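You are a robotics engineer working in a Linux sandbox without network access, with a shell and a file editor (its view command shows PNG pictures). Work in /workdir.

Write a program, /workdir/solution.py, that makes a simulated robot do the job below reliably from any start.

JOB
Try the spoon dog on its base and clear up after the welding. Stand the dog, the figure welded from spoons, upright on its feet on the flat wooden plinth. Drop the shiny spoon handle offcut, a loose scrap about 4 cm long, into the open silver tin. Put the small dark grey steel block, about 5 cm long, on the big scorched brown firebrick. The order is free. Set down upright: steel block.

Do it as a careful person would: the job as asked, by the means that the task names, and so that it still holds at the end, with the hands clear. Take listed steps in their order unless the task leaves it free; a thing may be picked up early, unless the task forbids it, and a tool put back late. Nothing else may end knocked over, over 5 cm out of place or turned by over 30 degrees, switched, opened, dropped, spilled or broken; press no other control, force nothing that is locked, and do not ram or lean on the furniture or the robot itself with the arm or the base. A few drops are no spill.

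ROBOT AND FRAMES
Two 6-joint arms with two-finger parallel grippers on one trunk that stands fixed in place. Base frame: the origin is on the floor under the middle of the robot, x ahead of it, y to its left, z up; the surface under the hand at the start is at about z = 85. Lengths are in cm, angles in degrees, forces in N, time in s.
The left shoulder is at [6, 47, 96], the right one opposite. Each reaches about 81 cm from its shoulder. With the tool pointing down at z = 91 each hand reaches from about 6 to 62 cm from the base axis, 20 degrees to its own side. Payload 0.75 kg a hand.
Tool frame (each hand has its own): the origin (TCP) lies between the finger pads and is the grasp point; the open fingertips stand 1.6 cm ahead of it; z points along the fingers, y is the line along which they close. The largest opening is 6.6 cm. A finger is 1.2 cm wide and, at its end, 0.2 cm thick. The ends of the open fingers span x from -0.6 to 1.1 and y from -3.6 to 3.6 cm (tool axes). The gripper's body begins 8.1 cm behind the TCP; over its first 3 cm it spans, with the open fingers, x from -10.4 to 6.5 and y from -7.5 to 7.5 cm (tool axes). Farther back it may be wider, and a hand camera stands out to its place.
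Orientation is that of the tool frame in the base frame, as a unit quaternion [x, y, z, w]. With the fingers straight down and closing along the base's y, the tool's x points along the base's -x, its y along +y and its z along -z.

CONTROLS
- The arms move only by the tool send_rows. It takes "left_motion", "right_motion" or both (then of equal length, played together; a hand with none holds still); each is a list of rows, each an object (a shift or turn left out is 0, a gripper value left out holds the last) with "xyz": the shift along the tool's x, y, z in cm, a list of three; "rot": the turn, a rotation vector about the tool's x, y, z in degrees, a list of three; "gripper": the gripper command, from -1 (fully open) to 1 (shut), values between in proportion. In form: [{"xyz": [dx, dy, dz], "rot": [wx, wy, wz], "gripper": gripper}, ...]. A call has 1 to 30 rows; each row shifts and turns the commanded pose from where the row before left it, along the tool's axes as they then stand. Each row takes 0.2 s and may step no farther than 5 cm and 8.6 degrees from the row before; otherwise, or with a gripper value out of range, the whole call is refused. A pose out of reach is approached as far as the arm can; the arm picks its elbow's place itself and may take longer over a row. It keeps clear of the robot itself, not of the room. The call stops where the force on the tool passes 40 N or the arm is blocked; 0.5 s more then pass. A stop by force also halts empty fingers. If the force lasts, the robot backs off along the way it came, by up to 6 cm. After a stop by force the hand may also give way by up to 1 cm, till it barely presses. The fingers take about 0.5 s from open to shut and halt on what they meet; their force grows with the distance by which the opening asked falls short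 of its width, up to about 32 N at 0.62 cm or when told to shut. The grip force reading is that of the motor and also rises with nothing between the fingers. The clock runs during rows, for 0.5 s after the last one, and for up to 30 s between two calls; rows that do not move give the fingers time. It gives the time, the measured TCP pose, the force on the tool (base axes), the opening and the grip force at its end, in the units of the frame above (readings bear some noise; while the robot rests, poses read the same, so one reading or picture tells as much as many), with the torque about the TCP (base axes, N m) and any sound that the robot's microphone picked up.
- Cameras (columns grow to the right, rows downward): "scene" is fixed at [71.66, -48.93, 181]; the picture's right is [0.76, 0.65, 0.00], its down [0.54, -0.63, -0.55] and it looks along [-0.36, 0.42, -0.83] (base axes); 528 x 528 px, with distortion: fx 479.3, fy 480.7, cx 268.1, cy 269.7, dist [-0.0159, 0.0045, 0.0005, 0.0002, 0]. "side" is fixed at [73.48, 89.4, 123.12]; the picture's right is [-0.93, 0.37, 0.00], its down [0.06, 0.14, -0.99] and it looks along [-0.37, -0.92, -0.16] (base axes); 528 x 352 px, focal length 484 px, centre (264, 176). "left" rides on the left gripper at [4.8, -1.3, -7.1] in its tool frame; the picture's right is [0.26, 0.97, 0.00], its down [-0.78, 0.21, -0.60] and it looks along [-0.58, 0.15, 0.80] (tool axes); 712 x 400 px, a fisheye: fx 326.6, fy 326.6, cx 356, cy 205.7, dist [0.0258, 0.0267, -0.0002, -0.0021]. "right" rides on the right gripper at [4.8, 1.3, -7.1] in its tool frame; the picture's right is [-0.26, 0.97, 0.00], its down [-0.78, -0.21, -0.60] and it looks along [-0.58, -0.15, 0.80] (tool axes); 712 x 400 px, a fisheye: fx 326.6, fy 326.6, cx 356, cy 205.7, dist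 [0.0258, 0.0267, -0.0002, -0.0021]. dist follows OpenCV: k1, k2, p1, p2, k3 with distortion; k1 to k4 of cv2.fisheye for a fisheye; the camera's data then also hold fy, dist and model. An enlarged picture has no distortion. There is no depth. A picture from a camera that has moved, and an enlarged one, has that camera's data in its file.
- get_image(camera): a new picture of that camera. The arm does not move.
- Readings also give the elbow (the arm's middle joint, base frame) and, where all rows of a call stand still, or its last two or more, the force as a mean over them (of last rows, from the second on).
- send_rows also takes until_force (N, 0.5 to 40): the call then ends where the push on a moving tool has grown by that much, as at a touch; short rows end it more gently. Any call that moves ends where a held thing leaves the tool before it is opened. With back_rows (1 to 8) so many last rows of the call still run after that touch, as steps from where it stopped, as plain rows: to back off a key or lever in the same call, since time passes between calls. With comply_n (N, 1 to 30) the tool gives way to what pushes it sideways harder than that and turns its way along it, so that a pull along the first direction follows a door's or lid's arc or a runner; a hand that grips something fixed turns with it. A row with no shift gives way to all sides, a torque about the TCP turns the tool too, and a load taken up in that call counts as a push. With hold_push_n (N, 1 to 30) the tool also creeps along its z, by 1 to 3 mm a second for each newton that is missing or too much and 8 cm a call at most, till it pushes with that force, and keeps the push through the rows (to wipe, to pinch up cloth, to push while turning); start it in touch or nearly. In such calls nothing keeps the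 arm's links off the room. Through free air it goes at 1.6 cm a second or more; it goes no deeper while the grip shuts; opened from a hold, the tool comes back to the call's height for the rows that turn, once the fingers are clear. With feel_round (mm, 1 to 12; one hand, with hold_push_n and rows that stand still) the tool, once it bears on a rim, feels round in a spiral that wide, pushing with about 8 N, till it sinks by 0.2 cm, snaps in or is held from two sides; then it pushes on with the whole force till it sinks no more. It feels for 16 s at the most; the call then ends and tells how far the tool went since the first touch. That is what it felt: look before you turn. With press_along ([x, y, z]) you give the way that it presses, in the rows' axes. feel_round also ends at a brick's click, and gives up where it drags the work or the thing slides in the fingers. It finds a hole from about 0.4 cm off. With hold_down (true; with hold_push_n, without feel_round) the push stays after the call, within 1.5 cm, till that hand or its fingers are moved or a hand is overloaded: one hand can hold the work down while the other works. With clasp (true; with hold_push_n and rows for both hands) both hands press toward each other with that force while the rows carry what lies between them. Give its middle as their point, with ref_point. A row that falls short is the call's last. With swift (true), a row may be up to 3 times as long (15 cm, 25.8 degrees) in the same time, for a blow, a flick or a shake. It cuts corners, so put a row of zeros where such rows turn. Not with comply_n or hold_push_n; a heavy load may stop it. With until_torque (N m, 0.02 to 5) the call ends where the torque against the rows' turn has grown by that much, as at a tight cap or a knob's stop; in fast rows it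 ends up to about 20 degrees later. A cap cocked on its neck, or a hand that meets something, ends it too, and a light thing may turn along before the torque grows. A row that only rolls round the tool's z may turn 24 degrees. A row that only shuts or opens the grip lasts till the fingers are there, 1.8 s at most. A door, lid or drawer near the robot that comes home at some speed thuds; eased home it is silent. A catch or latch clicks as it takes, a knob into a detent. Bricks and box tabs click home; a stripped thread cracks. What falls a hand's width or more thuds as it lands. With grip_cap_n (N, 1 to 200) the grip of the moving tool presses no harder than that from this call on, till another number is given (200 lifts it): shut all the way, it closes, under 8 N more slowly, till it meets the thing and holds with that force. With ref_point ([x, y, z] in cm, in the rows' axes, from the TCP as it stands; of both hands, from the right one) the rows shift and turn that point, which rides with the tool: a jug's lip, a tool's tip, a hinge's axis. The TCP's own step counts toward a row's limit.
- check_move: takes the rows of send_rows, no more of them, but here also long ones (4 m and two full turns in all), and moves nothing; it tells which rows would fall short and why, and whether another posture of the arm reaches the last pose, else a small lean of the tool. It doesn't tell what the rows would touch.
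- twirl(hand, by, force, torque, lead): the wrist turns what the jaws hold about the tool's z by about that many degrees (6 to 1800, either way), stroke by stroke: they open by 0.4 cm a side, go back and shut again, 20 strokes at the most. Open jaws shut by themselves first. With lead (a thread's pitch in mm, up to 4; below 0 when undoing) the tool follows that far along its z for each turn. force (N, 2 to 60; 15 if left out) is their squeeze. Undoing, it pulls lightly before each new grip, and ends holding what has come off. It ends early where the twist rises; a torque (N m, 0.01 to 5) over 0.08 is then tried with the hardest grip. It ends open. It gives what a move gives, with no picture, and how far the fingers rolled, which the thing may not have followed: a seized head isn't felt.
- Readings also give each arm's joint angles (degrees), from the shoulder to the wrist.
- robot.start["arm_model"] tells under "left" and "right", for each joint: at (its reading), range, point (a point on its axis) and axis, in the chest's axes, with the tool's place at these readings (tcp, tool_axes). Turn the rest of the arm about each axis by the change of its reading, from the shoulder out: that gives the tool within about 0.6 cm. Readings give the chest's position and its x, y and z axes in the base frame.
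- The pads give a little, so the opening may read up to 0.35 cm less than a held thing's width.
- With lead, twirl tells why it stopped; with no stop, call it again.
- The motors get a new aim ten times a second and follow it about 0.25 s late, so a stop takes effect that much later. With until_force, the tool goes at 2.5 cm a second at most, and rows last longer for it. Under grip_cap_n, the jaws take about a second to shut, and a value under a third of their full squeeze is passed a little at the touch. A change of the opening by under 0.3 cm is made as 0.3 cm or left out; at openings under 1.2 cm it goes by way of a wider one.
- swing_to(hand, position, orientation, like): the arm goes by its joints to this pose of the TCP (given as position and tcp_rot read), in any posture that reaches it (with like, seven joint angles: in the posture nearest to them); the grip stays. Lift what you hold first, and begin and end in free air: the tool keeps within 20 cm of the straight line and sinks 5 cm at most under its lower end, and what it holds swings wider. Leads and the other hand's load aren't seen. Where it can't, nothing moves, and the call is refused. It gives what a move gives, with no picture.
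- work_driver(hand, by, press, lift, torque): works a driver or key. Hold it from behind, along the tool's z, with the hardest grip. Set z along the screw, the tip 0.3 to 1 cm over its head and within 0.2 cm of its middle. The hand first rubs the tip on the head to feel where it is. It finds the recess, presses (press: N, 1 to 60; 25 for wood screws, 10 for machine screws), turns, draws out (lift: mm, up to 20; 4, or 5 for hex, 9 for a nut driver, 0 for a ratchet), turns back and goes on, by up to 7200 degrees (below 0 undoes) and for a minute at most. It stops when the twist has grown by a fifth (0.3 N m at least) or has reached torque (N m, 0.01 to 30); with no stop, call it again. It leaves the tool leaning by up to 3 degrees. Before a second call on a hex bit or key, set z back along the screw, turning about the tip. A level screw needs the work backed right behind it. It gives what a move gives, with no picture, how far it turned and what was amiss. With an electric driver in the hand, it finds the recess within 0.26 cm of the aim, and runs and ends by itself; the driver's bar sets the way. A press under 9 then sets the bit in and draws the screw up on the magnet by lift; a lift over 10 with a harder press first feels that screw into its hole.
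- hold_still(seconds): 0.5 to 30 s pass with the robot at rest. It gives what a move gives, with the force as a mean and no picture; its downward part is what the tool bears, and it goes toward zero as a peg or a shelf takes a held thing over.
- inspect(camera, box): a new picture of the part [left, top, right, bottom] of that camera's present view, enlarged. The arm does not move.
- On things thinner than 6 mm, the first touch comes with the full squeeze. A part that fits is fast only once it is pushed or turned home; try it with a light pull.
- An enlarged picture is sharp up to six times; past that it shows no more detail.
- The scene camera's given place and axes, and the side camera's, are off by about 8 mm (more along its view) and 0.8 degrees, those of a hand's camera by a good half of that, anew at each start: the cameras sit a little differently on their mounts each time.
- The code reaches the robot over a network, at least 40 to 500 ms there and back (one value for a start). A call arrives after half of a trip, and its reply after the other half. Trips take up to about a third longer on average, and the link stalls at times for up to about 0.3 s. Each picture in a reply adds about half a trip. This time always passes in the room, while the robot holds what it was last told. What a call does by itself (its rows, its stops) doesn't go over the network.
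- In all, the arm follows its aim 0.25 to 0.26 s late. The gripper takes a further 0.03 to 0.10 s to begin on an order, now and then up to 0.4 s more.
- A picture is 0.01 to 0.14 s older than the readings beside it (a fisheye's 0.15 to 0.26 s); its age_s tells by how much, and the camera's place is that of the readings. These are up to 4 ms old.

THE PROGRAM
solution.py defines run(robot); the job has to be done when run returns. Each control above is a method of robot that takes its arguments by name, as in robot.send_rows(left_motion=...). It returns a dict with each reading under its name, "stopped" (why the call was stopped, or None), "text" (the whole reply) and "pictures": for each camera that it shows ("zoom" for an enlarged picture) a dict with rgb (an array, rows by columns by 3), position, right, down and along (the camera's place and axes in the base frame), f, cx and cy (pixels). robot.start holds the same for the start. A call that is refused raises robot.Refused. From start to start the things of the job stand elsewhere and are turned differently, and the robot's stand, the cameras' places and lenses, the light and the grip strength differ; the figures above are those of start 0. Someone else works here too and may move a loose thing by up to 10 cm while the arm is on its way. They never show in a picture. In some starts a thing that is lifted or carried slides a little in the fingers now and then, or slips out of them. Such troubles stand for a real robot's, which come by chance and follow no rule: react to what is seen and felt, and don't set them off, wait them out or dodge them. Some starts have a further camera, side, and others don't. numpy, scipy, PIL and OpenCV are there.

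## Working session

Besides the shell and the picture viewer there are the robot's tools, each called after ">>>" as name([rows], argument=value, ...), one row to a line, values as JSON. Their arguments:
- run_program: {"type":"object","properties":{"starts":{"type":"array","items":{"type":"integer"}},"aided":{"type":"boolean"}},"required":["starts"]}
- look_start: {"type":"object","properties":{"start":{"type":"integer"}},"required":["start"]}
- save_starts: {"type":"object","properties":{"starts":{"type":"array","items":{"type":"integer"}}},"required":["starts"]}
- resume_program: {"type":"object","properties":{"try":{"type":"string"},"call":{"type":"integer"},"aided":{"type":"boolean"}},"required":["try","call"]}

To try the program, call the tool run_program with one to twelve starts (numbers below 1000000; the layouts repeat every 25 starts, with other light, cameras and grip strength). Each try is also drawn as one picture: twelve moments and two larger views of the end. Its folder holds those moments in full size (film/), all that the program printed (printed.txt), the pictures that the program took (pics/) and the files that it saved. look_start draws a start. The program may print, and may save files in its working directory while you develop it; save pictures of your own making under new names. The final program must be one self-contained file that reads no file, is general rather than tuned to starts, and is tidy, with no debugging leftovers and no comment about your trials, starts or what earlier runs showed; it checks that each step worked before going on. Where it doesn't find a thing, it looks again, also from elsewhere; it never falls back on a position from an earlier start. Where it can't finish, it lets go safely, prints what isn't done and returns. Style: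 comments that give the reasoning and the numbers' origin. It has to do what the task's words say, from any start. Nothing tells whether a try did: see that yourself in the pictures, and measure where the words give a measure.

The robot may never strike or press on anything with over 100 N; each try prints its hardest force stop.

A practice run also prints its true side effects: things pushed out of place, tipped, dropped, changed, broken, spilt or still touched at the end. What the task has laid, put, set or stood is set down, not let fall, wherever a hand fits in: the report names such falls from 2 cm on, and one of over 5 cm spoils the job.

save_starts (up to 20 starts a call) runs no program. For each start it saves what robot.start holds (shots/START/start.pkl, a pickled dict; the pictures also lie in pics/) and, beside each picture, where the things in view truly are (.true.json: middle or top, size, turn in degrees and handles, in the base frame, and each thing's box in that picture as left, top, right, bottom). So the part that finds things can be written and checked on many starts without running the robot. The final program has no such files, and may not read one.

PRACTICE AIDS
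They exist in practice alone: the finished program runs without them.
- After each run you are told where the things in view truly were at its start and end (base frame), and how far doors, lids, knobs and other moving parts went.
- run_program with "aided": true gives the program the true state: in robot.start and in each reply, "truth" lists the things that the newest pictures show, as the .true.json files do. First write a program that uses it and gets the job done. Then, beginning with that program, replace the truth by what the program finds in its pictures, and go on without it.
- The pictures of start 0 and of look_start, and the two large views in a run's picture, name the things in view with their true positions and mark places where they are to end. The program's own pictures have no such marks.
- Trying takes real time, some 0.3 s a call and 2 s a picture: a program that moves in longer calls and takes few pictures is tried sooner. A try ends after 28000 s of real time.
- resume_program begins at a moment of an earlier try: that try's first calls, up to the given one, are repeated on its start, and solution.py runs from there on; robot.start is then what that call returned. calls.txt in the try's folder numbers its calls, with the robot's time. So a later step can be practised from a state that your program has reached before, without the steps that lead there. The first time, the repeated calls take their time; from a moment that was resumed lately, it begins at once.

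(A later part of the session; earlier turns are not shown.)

>>> run_program(starts=[244,226,227,228,229,230], aided=true)

```text
start 244: the program ran to its end; ended at 438 s after 185 calls; force stops 0; side effects: none; picture: runs/039_start244/film.png
truly, at the start (base frame, cm): spoon dog middle [43.6, -12.2, 96.2], turned -152.0 degrees; wooden plinth middle [34.4, -31.5, 88.2], turned -175.0 degrees; spoon handle offcut middle [30.4, 9.5, 87.5], turned -112.0 degrees; quench tin middle [72.9, -20.3, 90.7], turned -173.0 degrees; steel block middle [26.8, -11.7, 88.2], turned 175.0 degrees; scorched firebrick middle [41.9, 6.8, 88.5], turned -90.0 degrees; bent spoon leg middle [32.9, 36.7, 91.1], turned -80.0 degrees; teaspoon middle [31.5, 51.0, 85.4], turned -90.0 degrees; welding plate middle [38.8, -15.3, 86.0], turned -90.0 degrees; teaspoon middle [39.9, 48.5, 85.4], turned -93.0 degrees; bent spoon leg middle [37.6, 29.5, 91.1], turned -110.0 degrees; teaspoon middle [44.6, 48.0, 85.4], turned -86.0 degrees; spoon handle middle [34.1, 62.5, 85.4], turned to 0.0 degrees (shut 0.0, open 90.0); spoon handle middle [39.2, 61.5, 85.4], turned to 0.0 degrees (shut 0.0, open 90.0); spoon handle middle [44.8, 61.5, 85.4], turned to 0.0 degrees (shut 0.0, open 90.0); earth clamp lever middle [26.3, 20.0, 89.8], turned to -1.0 degrees (shut 0.0, open 22.0)
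truly, at the end (base frame, cm): spoon dog middle [35.3, -31.4, 98.7], turned -175.0 degrees; wooden plinth middle [34.4, -31.5, 88.2], turned -175.0 degrees; spoon handle offcut middle [75.2, -19.2, 85.9], turned -125.0 degrees; quench tin middle [72.9, -20.3, 90.7], turned -173.0 degrees; steel block middle [44.0, 7.2, 91.1], turned -179.0 degrees; scorched firebrick middle [41.9, 6.8, 88.5], turned -90.0 degrees; bent spoon leg middle [32.9, 36.7, 91.1], turned -80.0 degrees; teaspoon middle [31.5, 51.0, 85.4], turned -90.0 degrees; teaspoon middle [39.9, 48.5, 85.4], turned -93.0 degrees; bent spoon leg middle [37.6, 29.5, 91.1], turned -110.0 degrees; spoon handle middle [34.1, 62.5, 85.4], turned to 0.0 degrees (shut 0.0, open 90.0); teaspoon middle [44.6, 48.0, 85.4], turned -86.0 degrees; spoon handle middle [39.2, 61.5, 85.4], turned to 0.0 degrees (shut 0.0, open 90.0); earth clamp lever middle [26.3, 20.0, 89.8], turned to -1.0 degrees (shut 0.0, open 22.0); spoon handle middle [44.8, 61.5, 85.4], turned to 0.0 degrees (shut 0.0, open 90.0); earth clamp middle [26.3, 19.6, 86.2], turned -90.0 degrees
truly, parts that move: spoon handle turns from 0 (shut) to 90 (open) degrees: 0 at the start, 0 to 0 on the way, 0 at the end; spoon handle turns from 0 (shut) to 90 (open) degrees: 0 at the start, 0 to 0 on the way, 0 at the end; spoon handle turns from 0 (shut) to 90 (open) degrees: 0 at the start, 0 to 0 on the way, 0 at the end; earth clamp lever turns from 0 (shut) to 22 (open) degrees: -1 at the start, -1.1 to -1 on the way, -1 at the end; lamp head turns from 0 (shut) to 60 (open) degrees: 0 at the start, 0 to 0 on the way, 0 at the end; lamp arm turns from 0 (shut) to 35 (open) degrees: 0 at the start, 0 to 0 on the way, 0 at the end; spoon handle turns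 from 0 (shut) to 90 (open) degrees: 0 at the start, 0 to 0 on the way, 0 at the end; top bench drawer slides from 0 (shut) to 380 (open) mm: 0 at the start, 0 to 0 on the way, 0 at the end
the offcut is not where it was
the offcut is not where it was
the spoon dog is not where it should be
spoon dog to the plinth: done
steel block to the firebrick: done
offcut to the tin: done

start 226: the program ran to its end; ended at 340 s after 134 calls; force stops 0; side effects: none; picture: runs/039_start226/film.png
truly, at the start (base frame, cm): spoon dog middle [48.6, 12.8, 96.2], turned -152.0 degrees; wooden plinth middle [43.1, -11.9, 88.2], turned 17.0 degrees; spoon handle offcut middle [35.4, 34.5, 87.5], turned -112.0 degrees; quench tin middle [72.6, 13.8, 90.7], turned -92.0 degrees; steel block middle [31.3, 9.8, 88.2], turned 129.0 degrees; scorched firebrick middle [46.9, 31.8, 88.5], turned -90.0 degrees; lamp arm middle [56.0, -55.4, 120.1], turned to 0.0 degrees (shut 0.0, open 35.0); lamp head middle [28.8, -41.7, 149.3], turned to 0.0 degrees (shut 0.0, open 60.0); welding plate middle [43.8, 9.7, 86.0], turned -90.0 degrees; earth clamp lever middle [31.3, 45.0, 89.8], turned to -1.0 degrees (shut 0.0, open 22.0); lamp button middle [53.6, -56.2, 86.6], slid to -0.0 (shut 0.0, open 0.4); earth clamp middle [31.3, 44.6, 86.2], turned -90.0 degrees; bent spoon leg middle [42.6, 54.5, 91.1], turned -110.0 degrees
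truly, at the end (base frame, cm): spoon dog middle [43.9, -11.8, 98.7], turned -163.0 degrees; wooden plinth middle [43.1, -11.9, 88.2], turned 17.0 degrees; spoon handle offcut middle [74.5, 13.7, 85.9], turned 125.0 degrees; quench tin middle [72.6, 13.8, 90.7], turned -92.0 degrees; steel block middle [49.7, 31.9, 91.1], turned 163.0 degrees; scorched firebrick middle [46.9, 31.8, 88.5], turned -90.0 degrees; earth clamp lever middle [31.3, 45.0, 89.8], turned to -1.0 degrees (shut 0.0, open 22.0); earth clamp middle [31.3, 44.6, 86.2], turned -90.0 degrees; bent spoon leg middle [42.6, 54.5, 91.1], turned -110.0 degrees; bent spoon leg middle [37.9, 61.7, 91.1], turned -80.0 degrees; lamp arm middle [56.0, -55.4, 120.1], turned to 0.0 degrees (shut 0.0, open 35.0); lamp head middle [28.8, -41.7, 149.3], turned to 0.0 degrees (shut 0.0, open 60.0); lamp button middle [53.6, -56.2, 86.6], slid to -0.0 (shut 0.0, open 0.4); pliers middle [54.8, 51.1, 85.8], turned 90.0 degrees; teaspoon middle [36.5, 76.0, 85.4], turned -90.0 degrees; teaspoon middle [44.9, 73.5, 85.4], turned -93.0 degrees
truly, parts that move: lamp arm turns from 0 (shut) to 35 (open) degrees: 0 at the start, 0 to 0 on the way, 0 at the end; lamp head turns from 0 (shut) to 60 (open) degrees: 0 at the start, 0 to 0 on the way, 0 at the end; earth clamp lever turns from 0 (shut) to 22 (open) degrees: -1 at the start, -1 to -1 on the way, -1 at the end; lamp button slides from 0 (shut) to 4 (open) mm: -0 at the start, -0 to -0 on the way, -0 at the end; top bench drawer slides from 0 (shut) to 380 (open) mm: 0 at the start, 0 to 0 on the way, 0 at the end; tape hook slides from 0 (shut) to 70 (open) mm: -0 at the start, -0 to -0 on the way, -0 at the end
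the spoon dog is not where it should be
spoon dog to the plinth: done
steel block to the firebrick: done
offcut to the tin: done

start 227: the program ran to its end; ended at 227 s after 100 calls; force stops 0; side effects: none; picture: runs/039_start227/film.png
truly, at the start (base frame, cm): spoon dog middle [43.6, 7.8, 96.2], turned -152.0 degrees; wooden plinth middle [34.4, -16.0, 88.2], turned 1.0 degrees; spoon handle offcut middle [30.4, 29.5, 87.5], turned -112.0 degrees; quench tin middle [66.0, 7.4, 90.7], turned -114.0 degrees; steel block middle [25.7, 12.4, 88.2], turned -164.0 degrees; scorched firebrick middle [41.9, 26.8, 88.5], turned -90.0 degrees; lamp arm middle [51.0, -60.4, 120.1], turned to 0.0 degrees (shut 0.0, open 35.0); earth clamp lever middle [26.3, 40.0, 89.8], turned to -1.0 degrees (shut 0.0, open 22.0); earth clamp middle [26.3, 39.6, 86.2], turned -90.0 degrees; bent spoon leg middle [37.6, 49.5, 91.1], turned -110.0 degrees; bent spoon leg middle [32.9, 56.7, 91.1], turned -80.0 degrees; lamp button middle [48.6, -61.2, 86.6], slid to -0.0 (shut 0.0, open 0.4); welding plate middle [38.8, 4.7, 86.0], turned -90.0 degrees; pliers middle [49.8, 46.1, 85.8], turned 90.0 degrees; broken firebrick middle [59.9, 41.0, 86.5], turned -90.0 degrees
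truly, at the end (base frame, cm): spoon dog middle [35.2, -16.0, 98.7], turned -174.0 degrees; wooden plinth middle [34.4, -16.0, 88.2], turned 1.0 degrees; spoon handle offcut middle [64.1, 8.2, 85.9], turned 49.0 degrees; quench tin middle [66.0, 7.4, 90.7], turned -114.0 degrees; steel block middle [44.2, 27.5, 91.1], turned -136.0 degrees; scorched firebrick middle [41.9, 26.8, 88.5], turned -90.0 degrees; earth clamp lever middle [26.3, 40.0, 89.8], turned to -1.0 degrees (shut 0.0, open 22.0); bent spoon leg middle [37.6, 49.5, 91.1], turned -110.0 degrees; earth clamp middle [26.3, 39.6, 86.2], turned -90.0 degrees; lamp arm middle [51.0, -60.4, 120.1], turned to 0.0 degrees (shut 0.0, open 35.0); pliers middle [49.8, 46.1, 85.8], turned 90.0 degrees; lamp button middle [48.6, -61.2, 86.6], slid to -0.0 (shut 0.0, open 0.4)
truly, parts that move: lamp arm turns from 0 (shut) to 35 (open) degrees: 0 at the start, 0 to 0 on the way, 0 at the end; earth clamp lever turns from 0 (shut) to 22 (open) degrees: -1 at the start, -1 to -1 on the way, -1 at the end; lamp button slides from 0 (shut) to 4 (open) mm: -0 at the start, -0 to -0 on the way, -0 at the end; top bench drawer slides from 0 (shut) to 380 (open) mm: 0 at the start, 0 to 0 on the way, 0 at the end; lamp head turns from 0 (shut) to 60 (open) degrees: 0 at the start, 0 to 0 on the way, 0 at the end; tape hook slides from 0 (shut) to 70 (open) mm: -0 at the start, -0 to -0 on the way, -0 at the end
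the steel block is not where it was
spoon dog to the plinth: done
steel block to the firebrick: done
offcut to the tin: done

start 228: the program ran to its end; ended at 272 s after 102 calls; force stops 0; side effects: none; picture: runs/039_start228/film.png
truly, at the start (base frame, cm): spoon dog middle [43.6, -12.2, 96.2], turned -152.0 degrees; wooden plinth middle [34.2, -37.9, 88.2], turned -6.0 degrees; spoon handle offcut middle [30.4, 9.5, 87.5], turned -112.0 degrees; quench tin middle [71.5, -13.1, 90.7], turned -126.0 degrees; steel block middle [26.4, -16.0, 88.2], turned 42.0 degrees; scorched firebrick middle [41.9, 6.8, 88.5], turned -90.0 degrees; bent spoon leg middle [32.9, 36.7, 91.1], turned -80.0 degrees; teaspoon middle [31.5, 51.0, 85.4], turned -90.0 degrees; welding plate middle [38.8, -15.3, 86.0], turned -90.0 degrees; teaspoon middle [39.9, 48.5, 85.4], turned -93.0 degrees; bent spoon leg middle [37.6, 29.5, 91.1], turned -110.0 degrees; teaspoon middle [44.6, 48.0, 85.4], turned -86.0 degrees; spoon handle middle [34.1, 62.5, 85.4], turned to 0.0 degrees (shut 0.0, open 90.0); spoon handle middle [39.2, 61.5, 85.4], turned to 0.0 degrees (shut 0.0, open 90.0); spoon handle middle [44.8, 61.5, 85.4], turned to 0.0 degrees (shut 0.0, open 90.0); earth clamp lever middle [26.3, 20.0, 89.8], turned to -1.0 degrees (shut 0.0, open 22.0)
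truly, at the end (base frame, cm): spoon dog middle [35.1, -37.7, 98.7], turned 173.0 degrees; wooden plinth middle [34.2, -37.9, 88.2], turned -6.0 degrees; spoon handle offcut middle [69.8, -11.8, 85.9], turned 61.0 degrees; quench tin middle [71.5, -13.1, 90.7], turned -126.0 degrees; steel block middle [43.9, 7.6, 91.1], turned 89.0 degrees; scorched firebrick middle [41.9, 6.8, 88.5], turned -90.0 degrees; bent spoon leg middle [32.9, 36.7, 91.1], turned -80.0 degrees; teaspoon middle [31.5, 51.0, 85.4], turned -90.0 degrees; teaspoon middle [39.9, 48.5, 85.4], turned -93.0 degrees; spoon handle middle [34.1, 62.5, 85.4], turned to 0.0 degrees (shut 0.0, open 90.0); bent spoon leg middle [37.6, 29.5, 91.1], turned -110.0 degrees; spoon handle middle [39.2, 61.5, 85.4], turned to 0.0 degrees (shut 0.0, open 90.0); teaspoon middle [44.6, 48.0, 85.4], turned -86.0 degrees; earth clamp lever middle [26.3, 20.0, 89.8], turned to -1.0 degrees (shut 0.0, open 22.0); spoon handle middle [44.8, 61.5, 85.4], turned to 0.0 degrees (shut 0.0, open 90.0); earth clamp middle [26.3, 19.6, 86.2], turned -90.0 degrees
truly, parts that move: spoon handle turns from 0 (shut) to 90 (open) degrees: 0 at the start, 0 to 0 on the way, 0 at the end; spoon handle turns from 0 (shut) to 90 (open) degrees: 0 at the start, 0 to 0 on the way, 0 at the end; spoon handle turns from 0 (shut) to 90 (open) degrees: 0 at the start, 0 to 0 on the way, 0 at the end; earth clamp lever turns from 0 (shut) to 22 (open) degrees: -1 at the start, -1 to -1 on the way, -1 at the end; lamp head turns from 0 (shut) to 60 (open) degrees: 0 at the start, 0 to 0 on the way, 0 at the end; lamp arm turns from 0 (shut) to 35 (open) degrees: 0 at the start, 0 to 0 on the way, 0 at the end; spoon handle turns from 0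 (shut) to 90 (open) degrees: 0 at the start, 0 to 0 on the way, 0 at the end; tape hook slides from 0 (shut) to 70 (open) mm: -0 at the start, -0 to -0 on the way, -0 at the end
spoon dog to the plinth: done
steel block to the firebrick: done
offcut to the tin: done

start 229: the program ran to its end; ended at 220 s after 91 calls; force stops 0; side effects: none; picture: runs/039_start229/film.png
truly, at the start (base frame, cm): spoon dog middle [43.6, 12.8, 96.2], turned -152.0 degrees; wooden plinth middle [38.0, -7.9, 88.2], turned -176.0 degrees; spoon handle offcut middle [30.4, 34.5, 87.5], turned -112.0 degrees; quench tin middle [71.6, 14.7, 90.7], turned 132.0 degrees; steel block middle [27.5, 18.1, 88.2], turned -8.0 degrees; scorched firebrick middle [41.9, 31.8, 88.5], turned -90.0 degrees; lamp arm middle [51.0, -55.4, 120.1], turned to 0.0 degrees (shut 0.0, open 35.0); earth clamp lever middle [26.3, 45.0, 89.8], turned to -1.0 degrees (shut 0.0, open 22.0); earth clamp middle [26.3, 44.6, 86.2], turned -90.0 degrees; bent spoon leg middle [37.6, 54.5, 91.1], turned -110.0 degrees; lamp head middle [23.8, -41.7, 149.3], turned to 0.0 degrees (shut 0.0, open 60.0); lamp button middle [48.6, -56.2, 86.6], slid to -0.0 (shut 0.0, open 0.4); welding plate middle [38.8, 9.7, 86.0], turned -90.0 degrees; bent spoon leg middle [32.9, 61.7, 91.1], turned -80.0 degrees; pliers middle [49.8, 51.1, 85.8], turned 90.0 degrees; broken firebrick middle [59.9, 46.0, 86.5], turned -90.0 degrees
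truly, at the end (base frame, cm): spoon dog middle [39.1, -6.2, 98.7], turned -161.0 degrees; wooden plinth middle [38.0, -7.9, 88.2], turned -176.0 degrees; spoon handle offcut middle [69.2, 13.7, 85.9], turned 52.0 degrees; quench tin middle [71.6, 14.7, 90.7], turned 132.0 degrees; steel block middle [43.9, 32.3, 91.1], turned 28.0 degrees; scorched firebrick middle [41.9, 31.8, 88.5], turned -90.0 degrees; earth clamp lever middle [26.3, 45.0, 89.8], turned to -1.0 degrees (shut 0.0, open 22.0); bent spoon leg middle [37.6, 54.5, 91.1], turned -110.0 degrees; earth clamp middle [26.3, 44.6, 86.2], turned -90.0 degrees; lamp arm middle [51.0, -55.4, 120.1], turned to 0.0 degrees (shut 0.0, open 35.0); lamp head middle [23.8, -41.7, 149.3], turned to 0.0 degrees (shut 0.0, open 60.0); lamp button middle [48.6, -56.2, 86.6], slid to -0.0 (shut 0.0, open 0.4); pliers middle [49.8, 51.1, 85.8], turned 90.0 degrees; broken firebrick middle [59.9, 46.0, 86.5], turned -90.0 degrees
truly, parts that move: lamp arm turns from 0 (shut) to 35 (open) degrees: 0 at the start, 0 to 0 on the way, 0 at the end; earth clamp lever turns from 0 (shut) to 22 (open) degrees: -1 at the start, -1 to -1 on the way, -1 at the end; lamp head turns from 0 (shut) to 60 (open) degrees: 0 at the start, 0 to 0 on the way, 0 at the end; lamp button slides from 0 (shut) to 4 (open) mm: -0 at the start, -0 to -0 on the way, -0 at the end; top bench drawer slides from 0 (shut) to 380 (open) mm: 0 at the start, 0 to 0 on the way, 0 at the end; tape hook slides from 0 (shut) to 70 (open) mm: -0 at the start, -0 to -0 on the way, -0 at the end
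spoon dog to the plinth: done
steel block to the firebrick: done
offcut to the tin: done

start 230: the program ran to its end; ended at 470 s after 153 calls; force stops 0; side effects: none; picture: runs/039_start230/film.png
truly, at the start (base frame, cm): spoon dog middle [43.6, 2.8, 96.2], turned -152.0 degrees; wooden plinth middle [39.5, -17.6, 88.2], turned 0.0 degrees; spoon handle offcut middle [30.4, 24.5, 87.5], turned -112.0 degrees; quench tin middle [69.3, 9.8, 90.7], turned -21.0 degrees; steel block middle [26.7, 6.3, 88.2], turned -174.0 degrees; scorched firebrick middle [41.9, 21.8, 88.5], turned -90.0 degrees; lamp arm middle [51.0, -65.4, 120.1], turned to 0.0 degrees (shut 0.0, open 35.0); earth clamp lever middle [26.3, 35.0, 89.8], turned to -1.0 degrees (shut 0.0, open 22.0); earth clamp middle [26.3, 34.6, 86.2], turned -90.0 degrees; lamp head middle [23.8, -51.7, 149.3], turned to 0.0 degrees (shut 0.0, open 60.0); bent spoon leg middle [37.6, 44.5, 91.1], turned -110.0 degrees; welding plate middle [38.8, -0.3, 86.0], turned -90.0 degrees; bent spoon leg middle [32.9, 51.7, 91.1], turned -80.0 degrees; lamp button middle [48.6, -66.2, 86.6], slid to -0.0 (shut 0.0, open 0.4); pliers middle [49.8, 41.1, 85.8], turned 90.0 degrees
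truly, at the end (base frame, cm): spoon dog middle [40.4, -15.7, 98.7], turned -164.0 degrees; wooden plinth middle [39.5, -17.6, 88.2], turned 0.0 degrees; spoon handle offcut middle [30.4, 24.5, 87.5], turned -112.0 degrees; quench tin middle [69.3, 9.8, 90.7], turned -21.0 degrees; steel block middle [44.0, 22.4, 91.1], turned -151.0 degrees; scorched firebrick middle [41.9, 21.8, 88.5], turned -90.0 degrees; earth clamp lever middle [26.3, 35.0, 89.8], turned to -1.0 degrees (shut 0.0, open 22.0); bent spoon leg middle [32.9, 51.7, 91.1], turned -80.0 degrees; bent spoon leg middle [37.6, 44.5, 91.1], turned -110.0 degrees; earth clamp middle [26.3, 34.6, 86.2], turned -90.0 degrees; lamp arm middle [51.0, -65.4, 120.1], turned to 0.0 degrees (shut 0.0, open 35.0); lamp head middle [23.8, -51.7, 149.3], turned to 0.0 degrees (shut 0.0, open 60.0); teaspoon middle [31.5, 66.0, 85.4], turned -90.0 degrees; teaspoon middle [39.9, 63.5, 85.4], turned -93.0 degrees; pliers middle [49.8, 41.1, 85.8], turned 90.0 degrees; teaspoon middle [44.6, 63.0, 85.4], turned -86.0 degrees
truly, parts that move: lamp arm turns from 0 (shut) to 35 (open) degrees: 0 at the start, 0 to 0 on the way, 0 at the end; earth clamp lever turns from 0 (shut) to 22 (open) degrees: -1 at the start, -1 to -1 on the way, -1 at the end; lamp head turns from 0 (shut) to 60 (open) degrees: 0 at the start, 0 to 0 on the way, 0 at the end; lamp button slides from 0 (shut) to 4 (open) mm: -0 at the start, -0 to -0 on the way, -0 at the end; spoon handle turns from 0 (shut) to 90 (open) degrees: 0 at the start, 0 to 0 on the way, 0 at the end
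the offcut is not where it was
the offcut is not where it was
the offcut is not where it was
the offcut is not where it should be
no hand can take the offcut to the tin
no hand can take the offcut to the tin
spoon dog to the plinth: done
steel block to the firebrick: done
offcut to the tin: NOT done
```

```bash
cd /workdir && grep -n -E "offcut|PLAN|TROUBLE|ORDER|NO FIX|firebrick" runs/039_start230/out.txt | cut -c1-200 | head -70
```

```text
5:[7]   seek firebrick True 0.76 2nd 0.49 [41.76 22.95 87.  ] -1  | true [41.73 22.95 88.5 ] yaw -1 tilt 0
12:[12]   seek offcut False 0.26 2nd 0.24 [ 53.12 -14.25  87.  ] -90  | true [30.28 25.85 87.5 ] yaw 67 tilt 6
13:[12] ORDER ['steel block', 'spoon dog', 'offcut']
14:[12] PLAN steel block left az-0 roll0 tilt-15 cost 2.6 last [43.45 24.11 92.06]
32:[35] PLAN spoon dog left dir-60 camhead dip3 cost 2.2 last [ 37.41 -14.67  99.37]
35:[39]  look left (257, 293) NO FIX
40:[42]  look left (257, 293) NO FIX
51:[54]  look left (8, 28) NO FIX
53:[57]  look left (8, 28) NO FIX
55:[60]  look left (8, 28) NO FIX
59:[65]  look left (8, 28) NO FIX
63:[72]   seek offcut True 0.68 2nd 0.63 [30.45 25.82 87.  ] 66  | true [30.28 25.85 87.5 ] yaw 67 tilt 6
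65:[74]   seek offcut True 0.63 2nd 0.63 [ 59.93 -34.51  85.  ] -96  | true [30.28 25.85 87.5 ] yaw 67 tilt 6
66:[74] PLAN offcut right az180 roll0 tilt-0 cost 16.4 RELAY [27.27  3.2  88.92]
71:[79]   seek offcut True 0.46 2nd 0.53 [ 60.03 -34.13  85.  ] -96  | true [30.28 25.85 87.5 ] yaw 67 tilt 6
73:[82]   seek offcut True 0.42 2nd 0.51 [ 59.93 -34.34  85.01] -94  | true [30.28 25.85 87.5 ] yaw 67 tilt 6
75:[88]   seek offcut True 0.51 2nd 0.44 [ 64.74 -28.78  85.  ] -103  | true [30.28 25.85 87.5 ] yaw 67 tilt 6
76:[88] TROUBLE the offcut is not where it was
78:[90] PLAN offcut right az180 roll-9 tilt15 cost 18.1 RELAY [30.22 -0.09 89.07]
81:[94]   seek offcut True 0.62 2nd 0.5 [ 59.65 -34.74  85.  ] -96  | true [30.28 25.85 87.5 ] yaw 67 tilt 6
82:[94] TROUBLE the offcut is not where it was
84:[96] PLAN offcut right az180 roll-9 tilt-15 cost 18.1 RELAY [31.19  1.71 88.87]
87:[100]   seek offcut True 0.6 2nd 0.49 [ 66.84 -29.38  85.  ] -111  | true [30.28 25.85 87.5 ] yaw 67 tilt 6
88:[100] TROUBLE the offcut is not where it was
90:[102] PLAN offcut right az180 roll-9 tilt30 cost 18.1 RELAY [33.15  2.63 89.12]
93:[106]   seek offcut True 0.54 2nd 0.56 [ 66.99 -29.18  84.99] -110  | true [30.28 25.85 87.5 ] yaw 67 tilt 6
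95:[110]   seek offcut True 0.52 2nd 0.57 [ 67.1  -29.    84.99] -107  | true [30.28 25.85 87.5 ] yaw 67 tilt 6
97:[115]  look right (7, 17) NO FIX
98:[116]   seek offcut False 0.48 2nd 0.44 [ 69.94 -29.82  85.  ] -111  | true [30.28 25.85 87.5 ] yaw 67 tilt 6
99:[116] TROUBLE the offcut is not where it should be
102:[124]   seek offcut True 0.6 2nd 0.63 [ 66.19 -28.95  85.  ] -110  | true [30.28 25.85 87.5 ] yaw 67 tilt 6
104:[126]   seek offcut True 0.55 2nd 0.52 [ 66.51 -28.62  85.94] -115 lean 166 | true [30.28 25.85 87.5 ] yaw 67 tilt 6
105:[126] TROUBLE no hand can take the offcut to the tin
107:[132]   seek offcut True 0.6 2nd 0.63 [ 66.19 -28.95  85.  ] -110  | true [30.28 25.85 87.5 ] yaw 67 tilt 6
109:[134]   seek offcut True 0.6 2nd 0.52 [ 66.66 -28.32  85.94] -115 lean 166 | true [30.28 25.85 87.5 ] yaw 67 tilt 6
110:[134] TROUBLE no hand can take the offcut to the tin
112:[140]   seek offcut True 0.58 2nd 0.63 [ 66.58 -28.32  85.89] -106 lean 167 | true [30.28 25.85 87.5 ] yaw 67 tilt 6
113:[140] ORDER ['offcut']
114:[140] TROUBLE no hand can take the offcut to the tin
115:[145]   seek offcut True 0.6 2nd 0.63 [ 66.2  -28.95  85.  ] -110  | true [30.28 25.85 87.5 ] yaw 67 tilt 6
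117:[147]   seek offcut True 0.57 2nd 0.52 [ 66.59 -28.49  85.97] -114 lean 166 | true [30.28 25.85 87.5 ] yaw 67 tilt 6
118:[147] TROUBLE no hand can take the offcut to the tin
120:[153]   seek offcut True 0.59 2nd 0.62 [ 66.58 -28.26  85.96] -106 lean 166 | true [30.28 25.85 87.5 ] yaw 67 tilt 6
```

```bash
cd /workdir && grep -E "seek offcut|PLAN|TROUBLE|NO FIX|STOP|shut" runs/039_start244/out.txt | cut -c1-180 | head -50; echo; grep -B14 -A6 "TROUBLE the spoon" runs/039_start244/out.txt runs/039_start226/out.txt -h | cut -c1-200
```

```text
[13]   seek offcut True 0.55 2nd 0.3 [30.17 10.31 87.02] 70  | true [29.96 10.39 87.5 ] yaw 68 tilt 6
[13] PLAN offcut right az12 roll-15 tilt15 cost 13.5 last [ 71.38 -20.49 100.56]
[19]   seek offcut True 0.59 2nd 0.41 [30.16 10.38 87.02] 68  | true [29.96 10.39 87.5 ] yaw 68 tilt 6
[22]   seek offcut True 0.53 2nd 0.4 [30.17 10.4  87.02] 68  | true [29.96 10.39 87.5 ] yaw 68 tilt 6
[25]  look right (49, 55) NO FIX
[26]   seek offcut True 0.58 2nd 0.48 [22.9   9.63 87.  ] 90  | true [29.96 10.39 87.5 ] yaw 68 tilt 6
[26] TROUBLE the offcut is not where it was
[28] PLAN offcut right az-0 roll0 tilt15 cost 9.0 last [ 71.14 -19.88 100.38]
[32]   seek offcut True 0.52 2nd 0.35 [29.79  9.5  87.  ] 69  | true [29.96 10.39 87.5 ] yaw 68 tilt 6
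[32] TROUBLE the offcut is not where it was
[34] PLAN offcut left az-0 roll-9 tilt-15 cost 16.7 RELAY [30.46  0.24 88.87]
[38]  look left (55, 76) NO FIX
[39]   seek offcut True 0.63 2nd 0.38 [29.99 10.04 86.99] 68  | true [29.96 10.39 87.5 ] yaw 68 tilt 6
[41]  look left (55, 76) NO FIX
[42]   seek offcut True 0.6 2nd 0.38 [29.99 10.05 86.97] 68  | true [29.96 10.39 87.5 ] yaw 68 tilt 6
[46]  look left (55, 76) NO FIX
[47]   seek offcut True 0.46 2nd 0.34 [29.98 10.19 87.  ] 68  | true [29.96 10.39 87.5 ] yaw 68 tilt 6
[48]  shut gap 0.94 33.2
[50]  look left (55, 76) NO FIX
[58]  look left (55, 76) NO FIX
[59]   seek offcut True 0.55 2nd 0.46 [30.36 -1.05 87.01] 71  | true [30.09 -0.71 87.5 ] yaw 71 tilt 6
[59] PLAN offcut right az-0 roll0 tilt-0 cost 7.7 last [ 71.38 -20.49 100.56]
[65]   seek offcut True 0.64 2nd 0.26 [30.3  -0.73 87.02] 71  | true [30.09 -0.71 87.5 ] yaw 71 tilt 6
[68]   seek offcut True 0.66 2nd 0.42 [30.32 -0.72 87.01] 71  | true [30.09 -0.71 87.5 ] yaw 71 tilt 6
[71]   seek offcut True 0.63 2nd 0.45 [30.32 -0.68 87.01] 72  | true [30.09 -0.71 87.5 ] yaw 71 tilt 6
[72]  shut gap 0.97 33.2
[85] PLAN spoon dog right dir-70 camtail dip2 cost 2.2 last [ 33.35 -29.69  99.27]
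[98]  shut gap 0.2 32.8
[105]  look right (11, 14) NO FIX
[114] TROUBLE the spoon dog is not where it should be
[122] PLAN spoon dog right dir-70 camtail dip2 cost 3.7 last [ 33.35 -29.69  99.27]
[137]  shut gap 0.23 32.6
[152]  look right (9, 25) NO FIX
[153] PLAN steel block left az180 roll0 tilt30 cost 2.7 last [43.36  8.3  92.28]
[166]  shut gap 1.95 32.6
[185]   seek offcut False 0.0 2nd 0 [ 72.2  -19.67  84.99] -1  | true [ 74.57 -18.61  85.9 ] yaw 55 tilt 167

[95]  move True left [ 0.03 -0.16 -0.06] 0.2
[97]   seek spoon dog True 0.59 2nd 0.2 [ 43.02 -11.48  87.  ] 28  | true [ 43.02 -11.4   96.2 ] yaw 28 tilt 0
[98]  shut gap 0.2 32.8
[99] travel right True [ 33. -30. 102.] [51] left 0.4 gap 0.2
[100]  look right (48, 53) [-0.09  0.32  0.07] [ 0.2 -0.3  0.5]
[101]   in fingers 0.62 [ 35.67 -30.04  92.29] pitch -9.8 roll 0.6 chg [0.52 0.38 0.23] [ 1.  -1.1  0.3] | true [ 34.19 -30.24 101.3 ] yaw 5 tilt 9
[103]  move True left [-0.04 -0.08 -0.05] 0.2
[104]  open [ 33.14 -29.75 100.73]
[105]  look right (11, 14) NO FIX
[106]   in fingers 0.36 [ 31.3  -31.61  89.9 ] pitch 17.4 roll -2.8 chg [-4.12 -0.67  0.01] [-2.7 23.3 -0.5] | true [ 35.5  -30.05  98.8 ] yaw 5 tilt 6
[109]   in fingers 0.21 NONE | true [ 35.5  -30.05  98.6 ] yaw 5 tilt 3
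[110]  open [ 33.07 -29.71 100.38]
[111]  open [ 33.07 -29.7  100.36]
[114]   seek spoon dog False 0.13 2nd 0.09 [ 36.   -27.24  89.5 ] -146  | true [ 35.02 -26.95  94.5 ] yaw 52 tilt 47
[114] TROUBLE the spoon dog is not where it should be
[116] travel right True [ 24. -47. 114.] [38, 38, 51, 38] left 0.2 gap 3.63
[122]   seek spoon dog True 0.4 2nd 0.35 [ 31.33 -31.58  88.8 ] 49 lean 43 | true [ 35.02 -26.95  94.5 ] yaw 52 tilt 47
[122] PLAN spoon dog right dir-70 camtail dip2 cost 3.7 last [ 33.35 -29.69  99.27]
[123]  open [ 23.78 -46.89 113.91]
[125] travel right True [ 29. -23. 100.] [48, 53, 49, 50] left 0.3 gap 3.63
[127]   seek spoon dog True 0.47 2nd 0.2 [ 30.76 -31.82  88.46] 51 lean 45 | true [ 35.02 -26.95  94.5 ] yaw 52 tilt 47
--
[19]  move True left [ 0.12  0.09 -0.05] 0.5
[21]   seek spoon dog True 0.61 2nd 0.18 [48.17 11.98 87.02] 28  | true [48.04 12.   96.2 ] yaw 28 tilt 0
[23]  move True left [-0.08  0.02 -0.11] 0.3
[25]   seek spoon dog True 0.64 2nd 0.16 [48.18 11.98 87.03] 28  | true [48.04 12.   96.2 ] yaw 28 tilt 0
[26]  shut gap 0.23 24.9
[27] travel left True [ 41. -13. 102.] [58] left 0.5 gap 0.23
[29]   in fingers 0.68 [ 44.18 -12.23  92.19] pitch -8.3 roll -1.3 chg [ 0.17 -0.24  0.24] [-1.6  0.4  0.3] | true [ 42.67 -12.49 101.1 ] yaw 18 tilt 9
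[31]  move True left [-0.06  0.25  0.03] 0.2
[32]  open [ 41.25 -12.52 100.5 ]
[34]   in fingers 0.21 NONE | true [ 47.17 -12.1   95.3 ] yaw 34 tilt 41
[38]   in fingers 0.23 NONE | true [ 47.17 -12.1   95.3 ] yaw 34 tilt 41
[39]  open [ 41.24 -12.51  99.27]
[40]  open [ 41.23 -12.54  99.26]
[43]   seek spoon dog False 0.2 2nd 0.18 [54.12 -4.97 89.49] 37  | true [ 47.17 -12.1   95.3 ] yaw 34 tilt 41
[43] TROUBLE the spoon dog is not where it should be
[44] travel left True [ 24.  47. 114.] [81, 89, 88, 91] left 0.4 gap 3.63
[50]   seek spoon dog True 0.57 2nd 0.31 [ 42.14 -14.96  88.59] 34 lean 41 | true [ 47.17 -12.1   95.3 ] yaw 34 tilt 41
[50] PLAN spoon dog left dir-60 camhead dip3 cost 1.1 last [ 41.25 -12.52  99.37]
[51]  open [ 23.9   47.01 113.89]
[52] travel left True [ 42.  -8. 101.] [73, 79, 76, 79] left 0.5 gap 3.63
[54]   seek spoon dog True 0.57 2nd 0.27 [ 42.12 -15.04  88.5 ] 33 lean 41 | true [ 47.17 -12.1   95.3 ] yaw 34 tilt 41
```

```bash
cd /workdir && sed -n 1,200p runs/039_start226/out.txt | cut -c1-190 | sed -n 12,62p; sed -n 20,45p runs/039_start226/calls.txt; cd dev && C=4 S=400 python3 q7.py DOG 039_start226:25 039_start226:29 039_start226:34 039_start244:97 039_start244:101 039_start244:106
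```

```text
[13]   seek offcut True 0.6 2nd 0.39 [35.06 33.75 87.01] 68  | true [34.91 33.74 87.5 ] yaw 68 tilt 6
[13] ORDER ['spoon dog', 'offcut', 'steel block']
[13] PLAN spoon dog left dir-50 camhead dip4 cost 4.5 last [ 41.21 -12.69  99.38]
[14]  open [ 26.11  23.78 113.22]
[16] travel left True [ 40.  14. 100.] [51, 52, 58, 60] left 0.4 gap 3.6
[17]  look left (38, 46) [-0.14  0.1  -0.37] [0.1 0.6 0.6]
[18]   seek spoon dog True 0.65 2nd 0.12 [48.19 11.99 87.02] 28  | true [48.04 12.   96.2 ] yaw 28 tilt 0
[19]  move True left [ 0.12  0.09 -0.05] 0.5
[21]   seek spoon dog True 0.61 2nd 0.18 [48.17 11.98 87.02] 28  | true [48.04 12.   96.2 ] yaw 28 tilt 0
[23]  move True left [-0.08  0.02 -0.11] 0.3
[25]   seek spoon dog True 0.64 2nd 0.16 [48.18 11.98 87.03] 28  | true [48.04 12.   96.2 ] yaw 28 tilt 0
[26]  shut gap 0.23 24.9
[27] travel left True [ 41. -13. 102.] [58] left 0.5 gap 0.23
[29]   in fingers 0.68 [ 44.18 -12.23  92.19] pitch -8.3 roll -1.3 chg [ 0.17 -0.24  0.24] [-1.6  0.4  0.3] | true [ 42.67 -12.49 101.1 ] yaw 18 tilt 9
[31]  move True left [-0.06  0.25  0.03] 0.2
[32]  open [ 41.25 -12.52 100.5 ]
[34]   in fingers 0.21 NONE | true [ 47.17 -12.1   95.3 ] yaw 34 tilt 41
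[38]   in fingers 0.23 NONE | true [ 47.17 -12.1   95.3 ] yaw 34 tilt 41
[39]  open [ 41.24 -12.51  99.27]
[40]  open [ 41.23 -12.54  99.26]
[43]   seek spoon dog False 0.2 2nd 0.18 [54.12 -4.97 89.49] 37  | true [ 47.17 -12.1   95.3 ] yaw 34 tilt 41
[43] TROUBLE the spoon dog is not where it should be
[44] travel left True [ 24.  47. 114.] [81, 89, 88, 91] left 0.4 gap 3.63
[50]   seek spoon dog True 0.57 2nd 0.31 [ 42.14 -14.96  88.59] 34 lean 41 | true [ 47.17 -12.1   95.3 ] yaw 34 tilt 41
[50] PLAN spoon dog left dir-60 camhead dip3 cost 1.1 last [ 41.25 -12.52  99.37]
[51]  open [ 23.9   47.01 113.89]
[52] travel left True [ 42.  -8. 101.] [73, 79, 76, 79] left 0.5 gap 3.63
[54]   seek spoon dog True 0.57 2nd 0.27 [ 42.12 -15.04  88.5 ] 33 lean 41 | true [ 47.17 -12.1   95.3 ] yaw 34 tilt 41
[55]  move True left [ 0.14 -0.07 -0.05] 0.5
[56]  look left (37, 46) NO FIX
[57]   seek spoon dog True 0.53 2nd 0.26 [ 42.11 -14.95  88.51] 33 lean 41 | true [ 47.17 -12.1   95.3 ] yaw 34 tilt 41
[57]  by dog [ 0.12 -0.03  0.16]
[57]   seek spoon dog True 0.55 2nd 0.21 [ 42.11 -14.94  88.52] 33 lean 41 | true [ 47.17 -12.1   95.3 ] yaw 34 tilt 41
[58]  move True left [-0.01 -0.06 -0.08] 0.2
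[59]  look left (37, 46) NO FIX
[60]   seek spoon dog True 0.47 2nd 0.18 [ 42.63 -15.48  88.5 ] 34 lean 40 | true [ 47.17 -12.1   95.3 ] yaw 34 tilt 41
[60]  by dog [0.13 0.22 0.2 ]
[60]   seek spoon dog True 0.51 2nd 0.12 [ 42.6 -15.5  88.5] 33 lean 40 | true [ 47.17 -12.1   95.3 ] yaw 34 tilt 41
[61]  shut gap 0.23 25.6
[62] travel left True [ 41. -12. 102.] [34, 40, 37] left 1.4 gap 0.23
[64]   in fingers 0.71 [ 44.01 -11.84  91.27] pitch -8.7 roll 2.7 chg [0.24 0.38 0.33] [1.9 0.1 0.3] | true [ 42.67 -12.69 100.2 ] yaw 17 tilt 9
[65] travel left True [ 41. -13. 102.] [3] left 0.1 gap 0.23
[67]   in fingers 0.68 [ 44.02 -12.16  92.35] pitch -9.0 roll 0.2 chg [ 0.01  0.01 -0.03] [-0.  -0.1 -0.1] | true [ 42.57 -12.59 101.3 ] yaw 17 tilt 9
[69]  move True left [-0.02 -0.1   0.01] 0.4
[70]  open [ 41.14 -12.61 100.8 ]
[72]   in fingers 0.67 [ 44.01 -12.44  90.29] pitch -4.9 roll -0.3 chg [-0.11 -0.11 -0.19] [-0.1  1.  -0.2] | true [ 43.07 -12.59  99.4 ] yaw 17 tilt 5
[76]   in fingers 0.69 [ 43.39 -12.65  89.57] pitch -0.1 roll 0.0 chg [ 0.17 -0.02  0.04] [ 0.4 -0.1  0. ] | true [ 43.27 -12.59  98.7 ] yaw 17 tilt 0
[77]  open [ 41.14 -12.8   99.6 ]
[78]  open [ 41.13 -12.81  99.58]
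[81]   seek spoon dog True 0.62 2nd 0.19 [ 43.36 -12.69  89.5 ] 17  | true [ 43.27 -12.59  98.7 ] yaw 17 tilt 0
[81] PLAN offcut left az180 roll9 tilt15 cost 8.2 last [ 70.91  13.08 100.83]
20 71.9 s get_image
21 72.4 s inspect
22 75.5 s send_rows
23 76.9 s send_rows
24 77.2 s get_image
25 77.8 s inspect
26 80.0 s send_rows
27 86.0 s send_rows
28 86.2 s get_image
29 86.8 s inspect
30 89.4 s send_rows
31 90.8 s send_rows
32 92.6 s send_rows
33 92.9 s get_image
34 93.5 s inspect
35 100.5 s send_rows
36 102.1 s send_rows
37 102.4 s get_image
38 103.0 s inspect
39 105.0 s send_rows
40 106.6 s send_rows
41 109.6 s send_rows
42 109.9 s get_image
43 110.5 s inspect
44 118.3 s send_rows
45 118.6 s inspect
```

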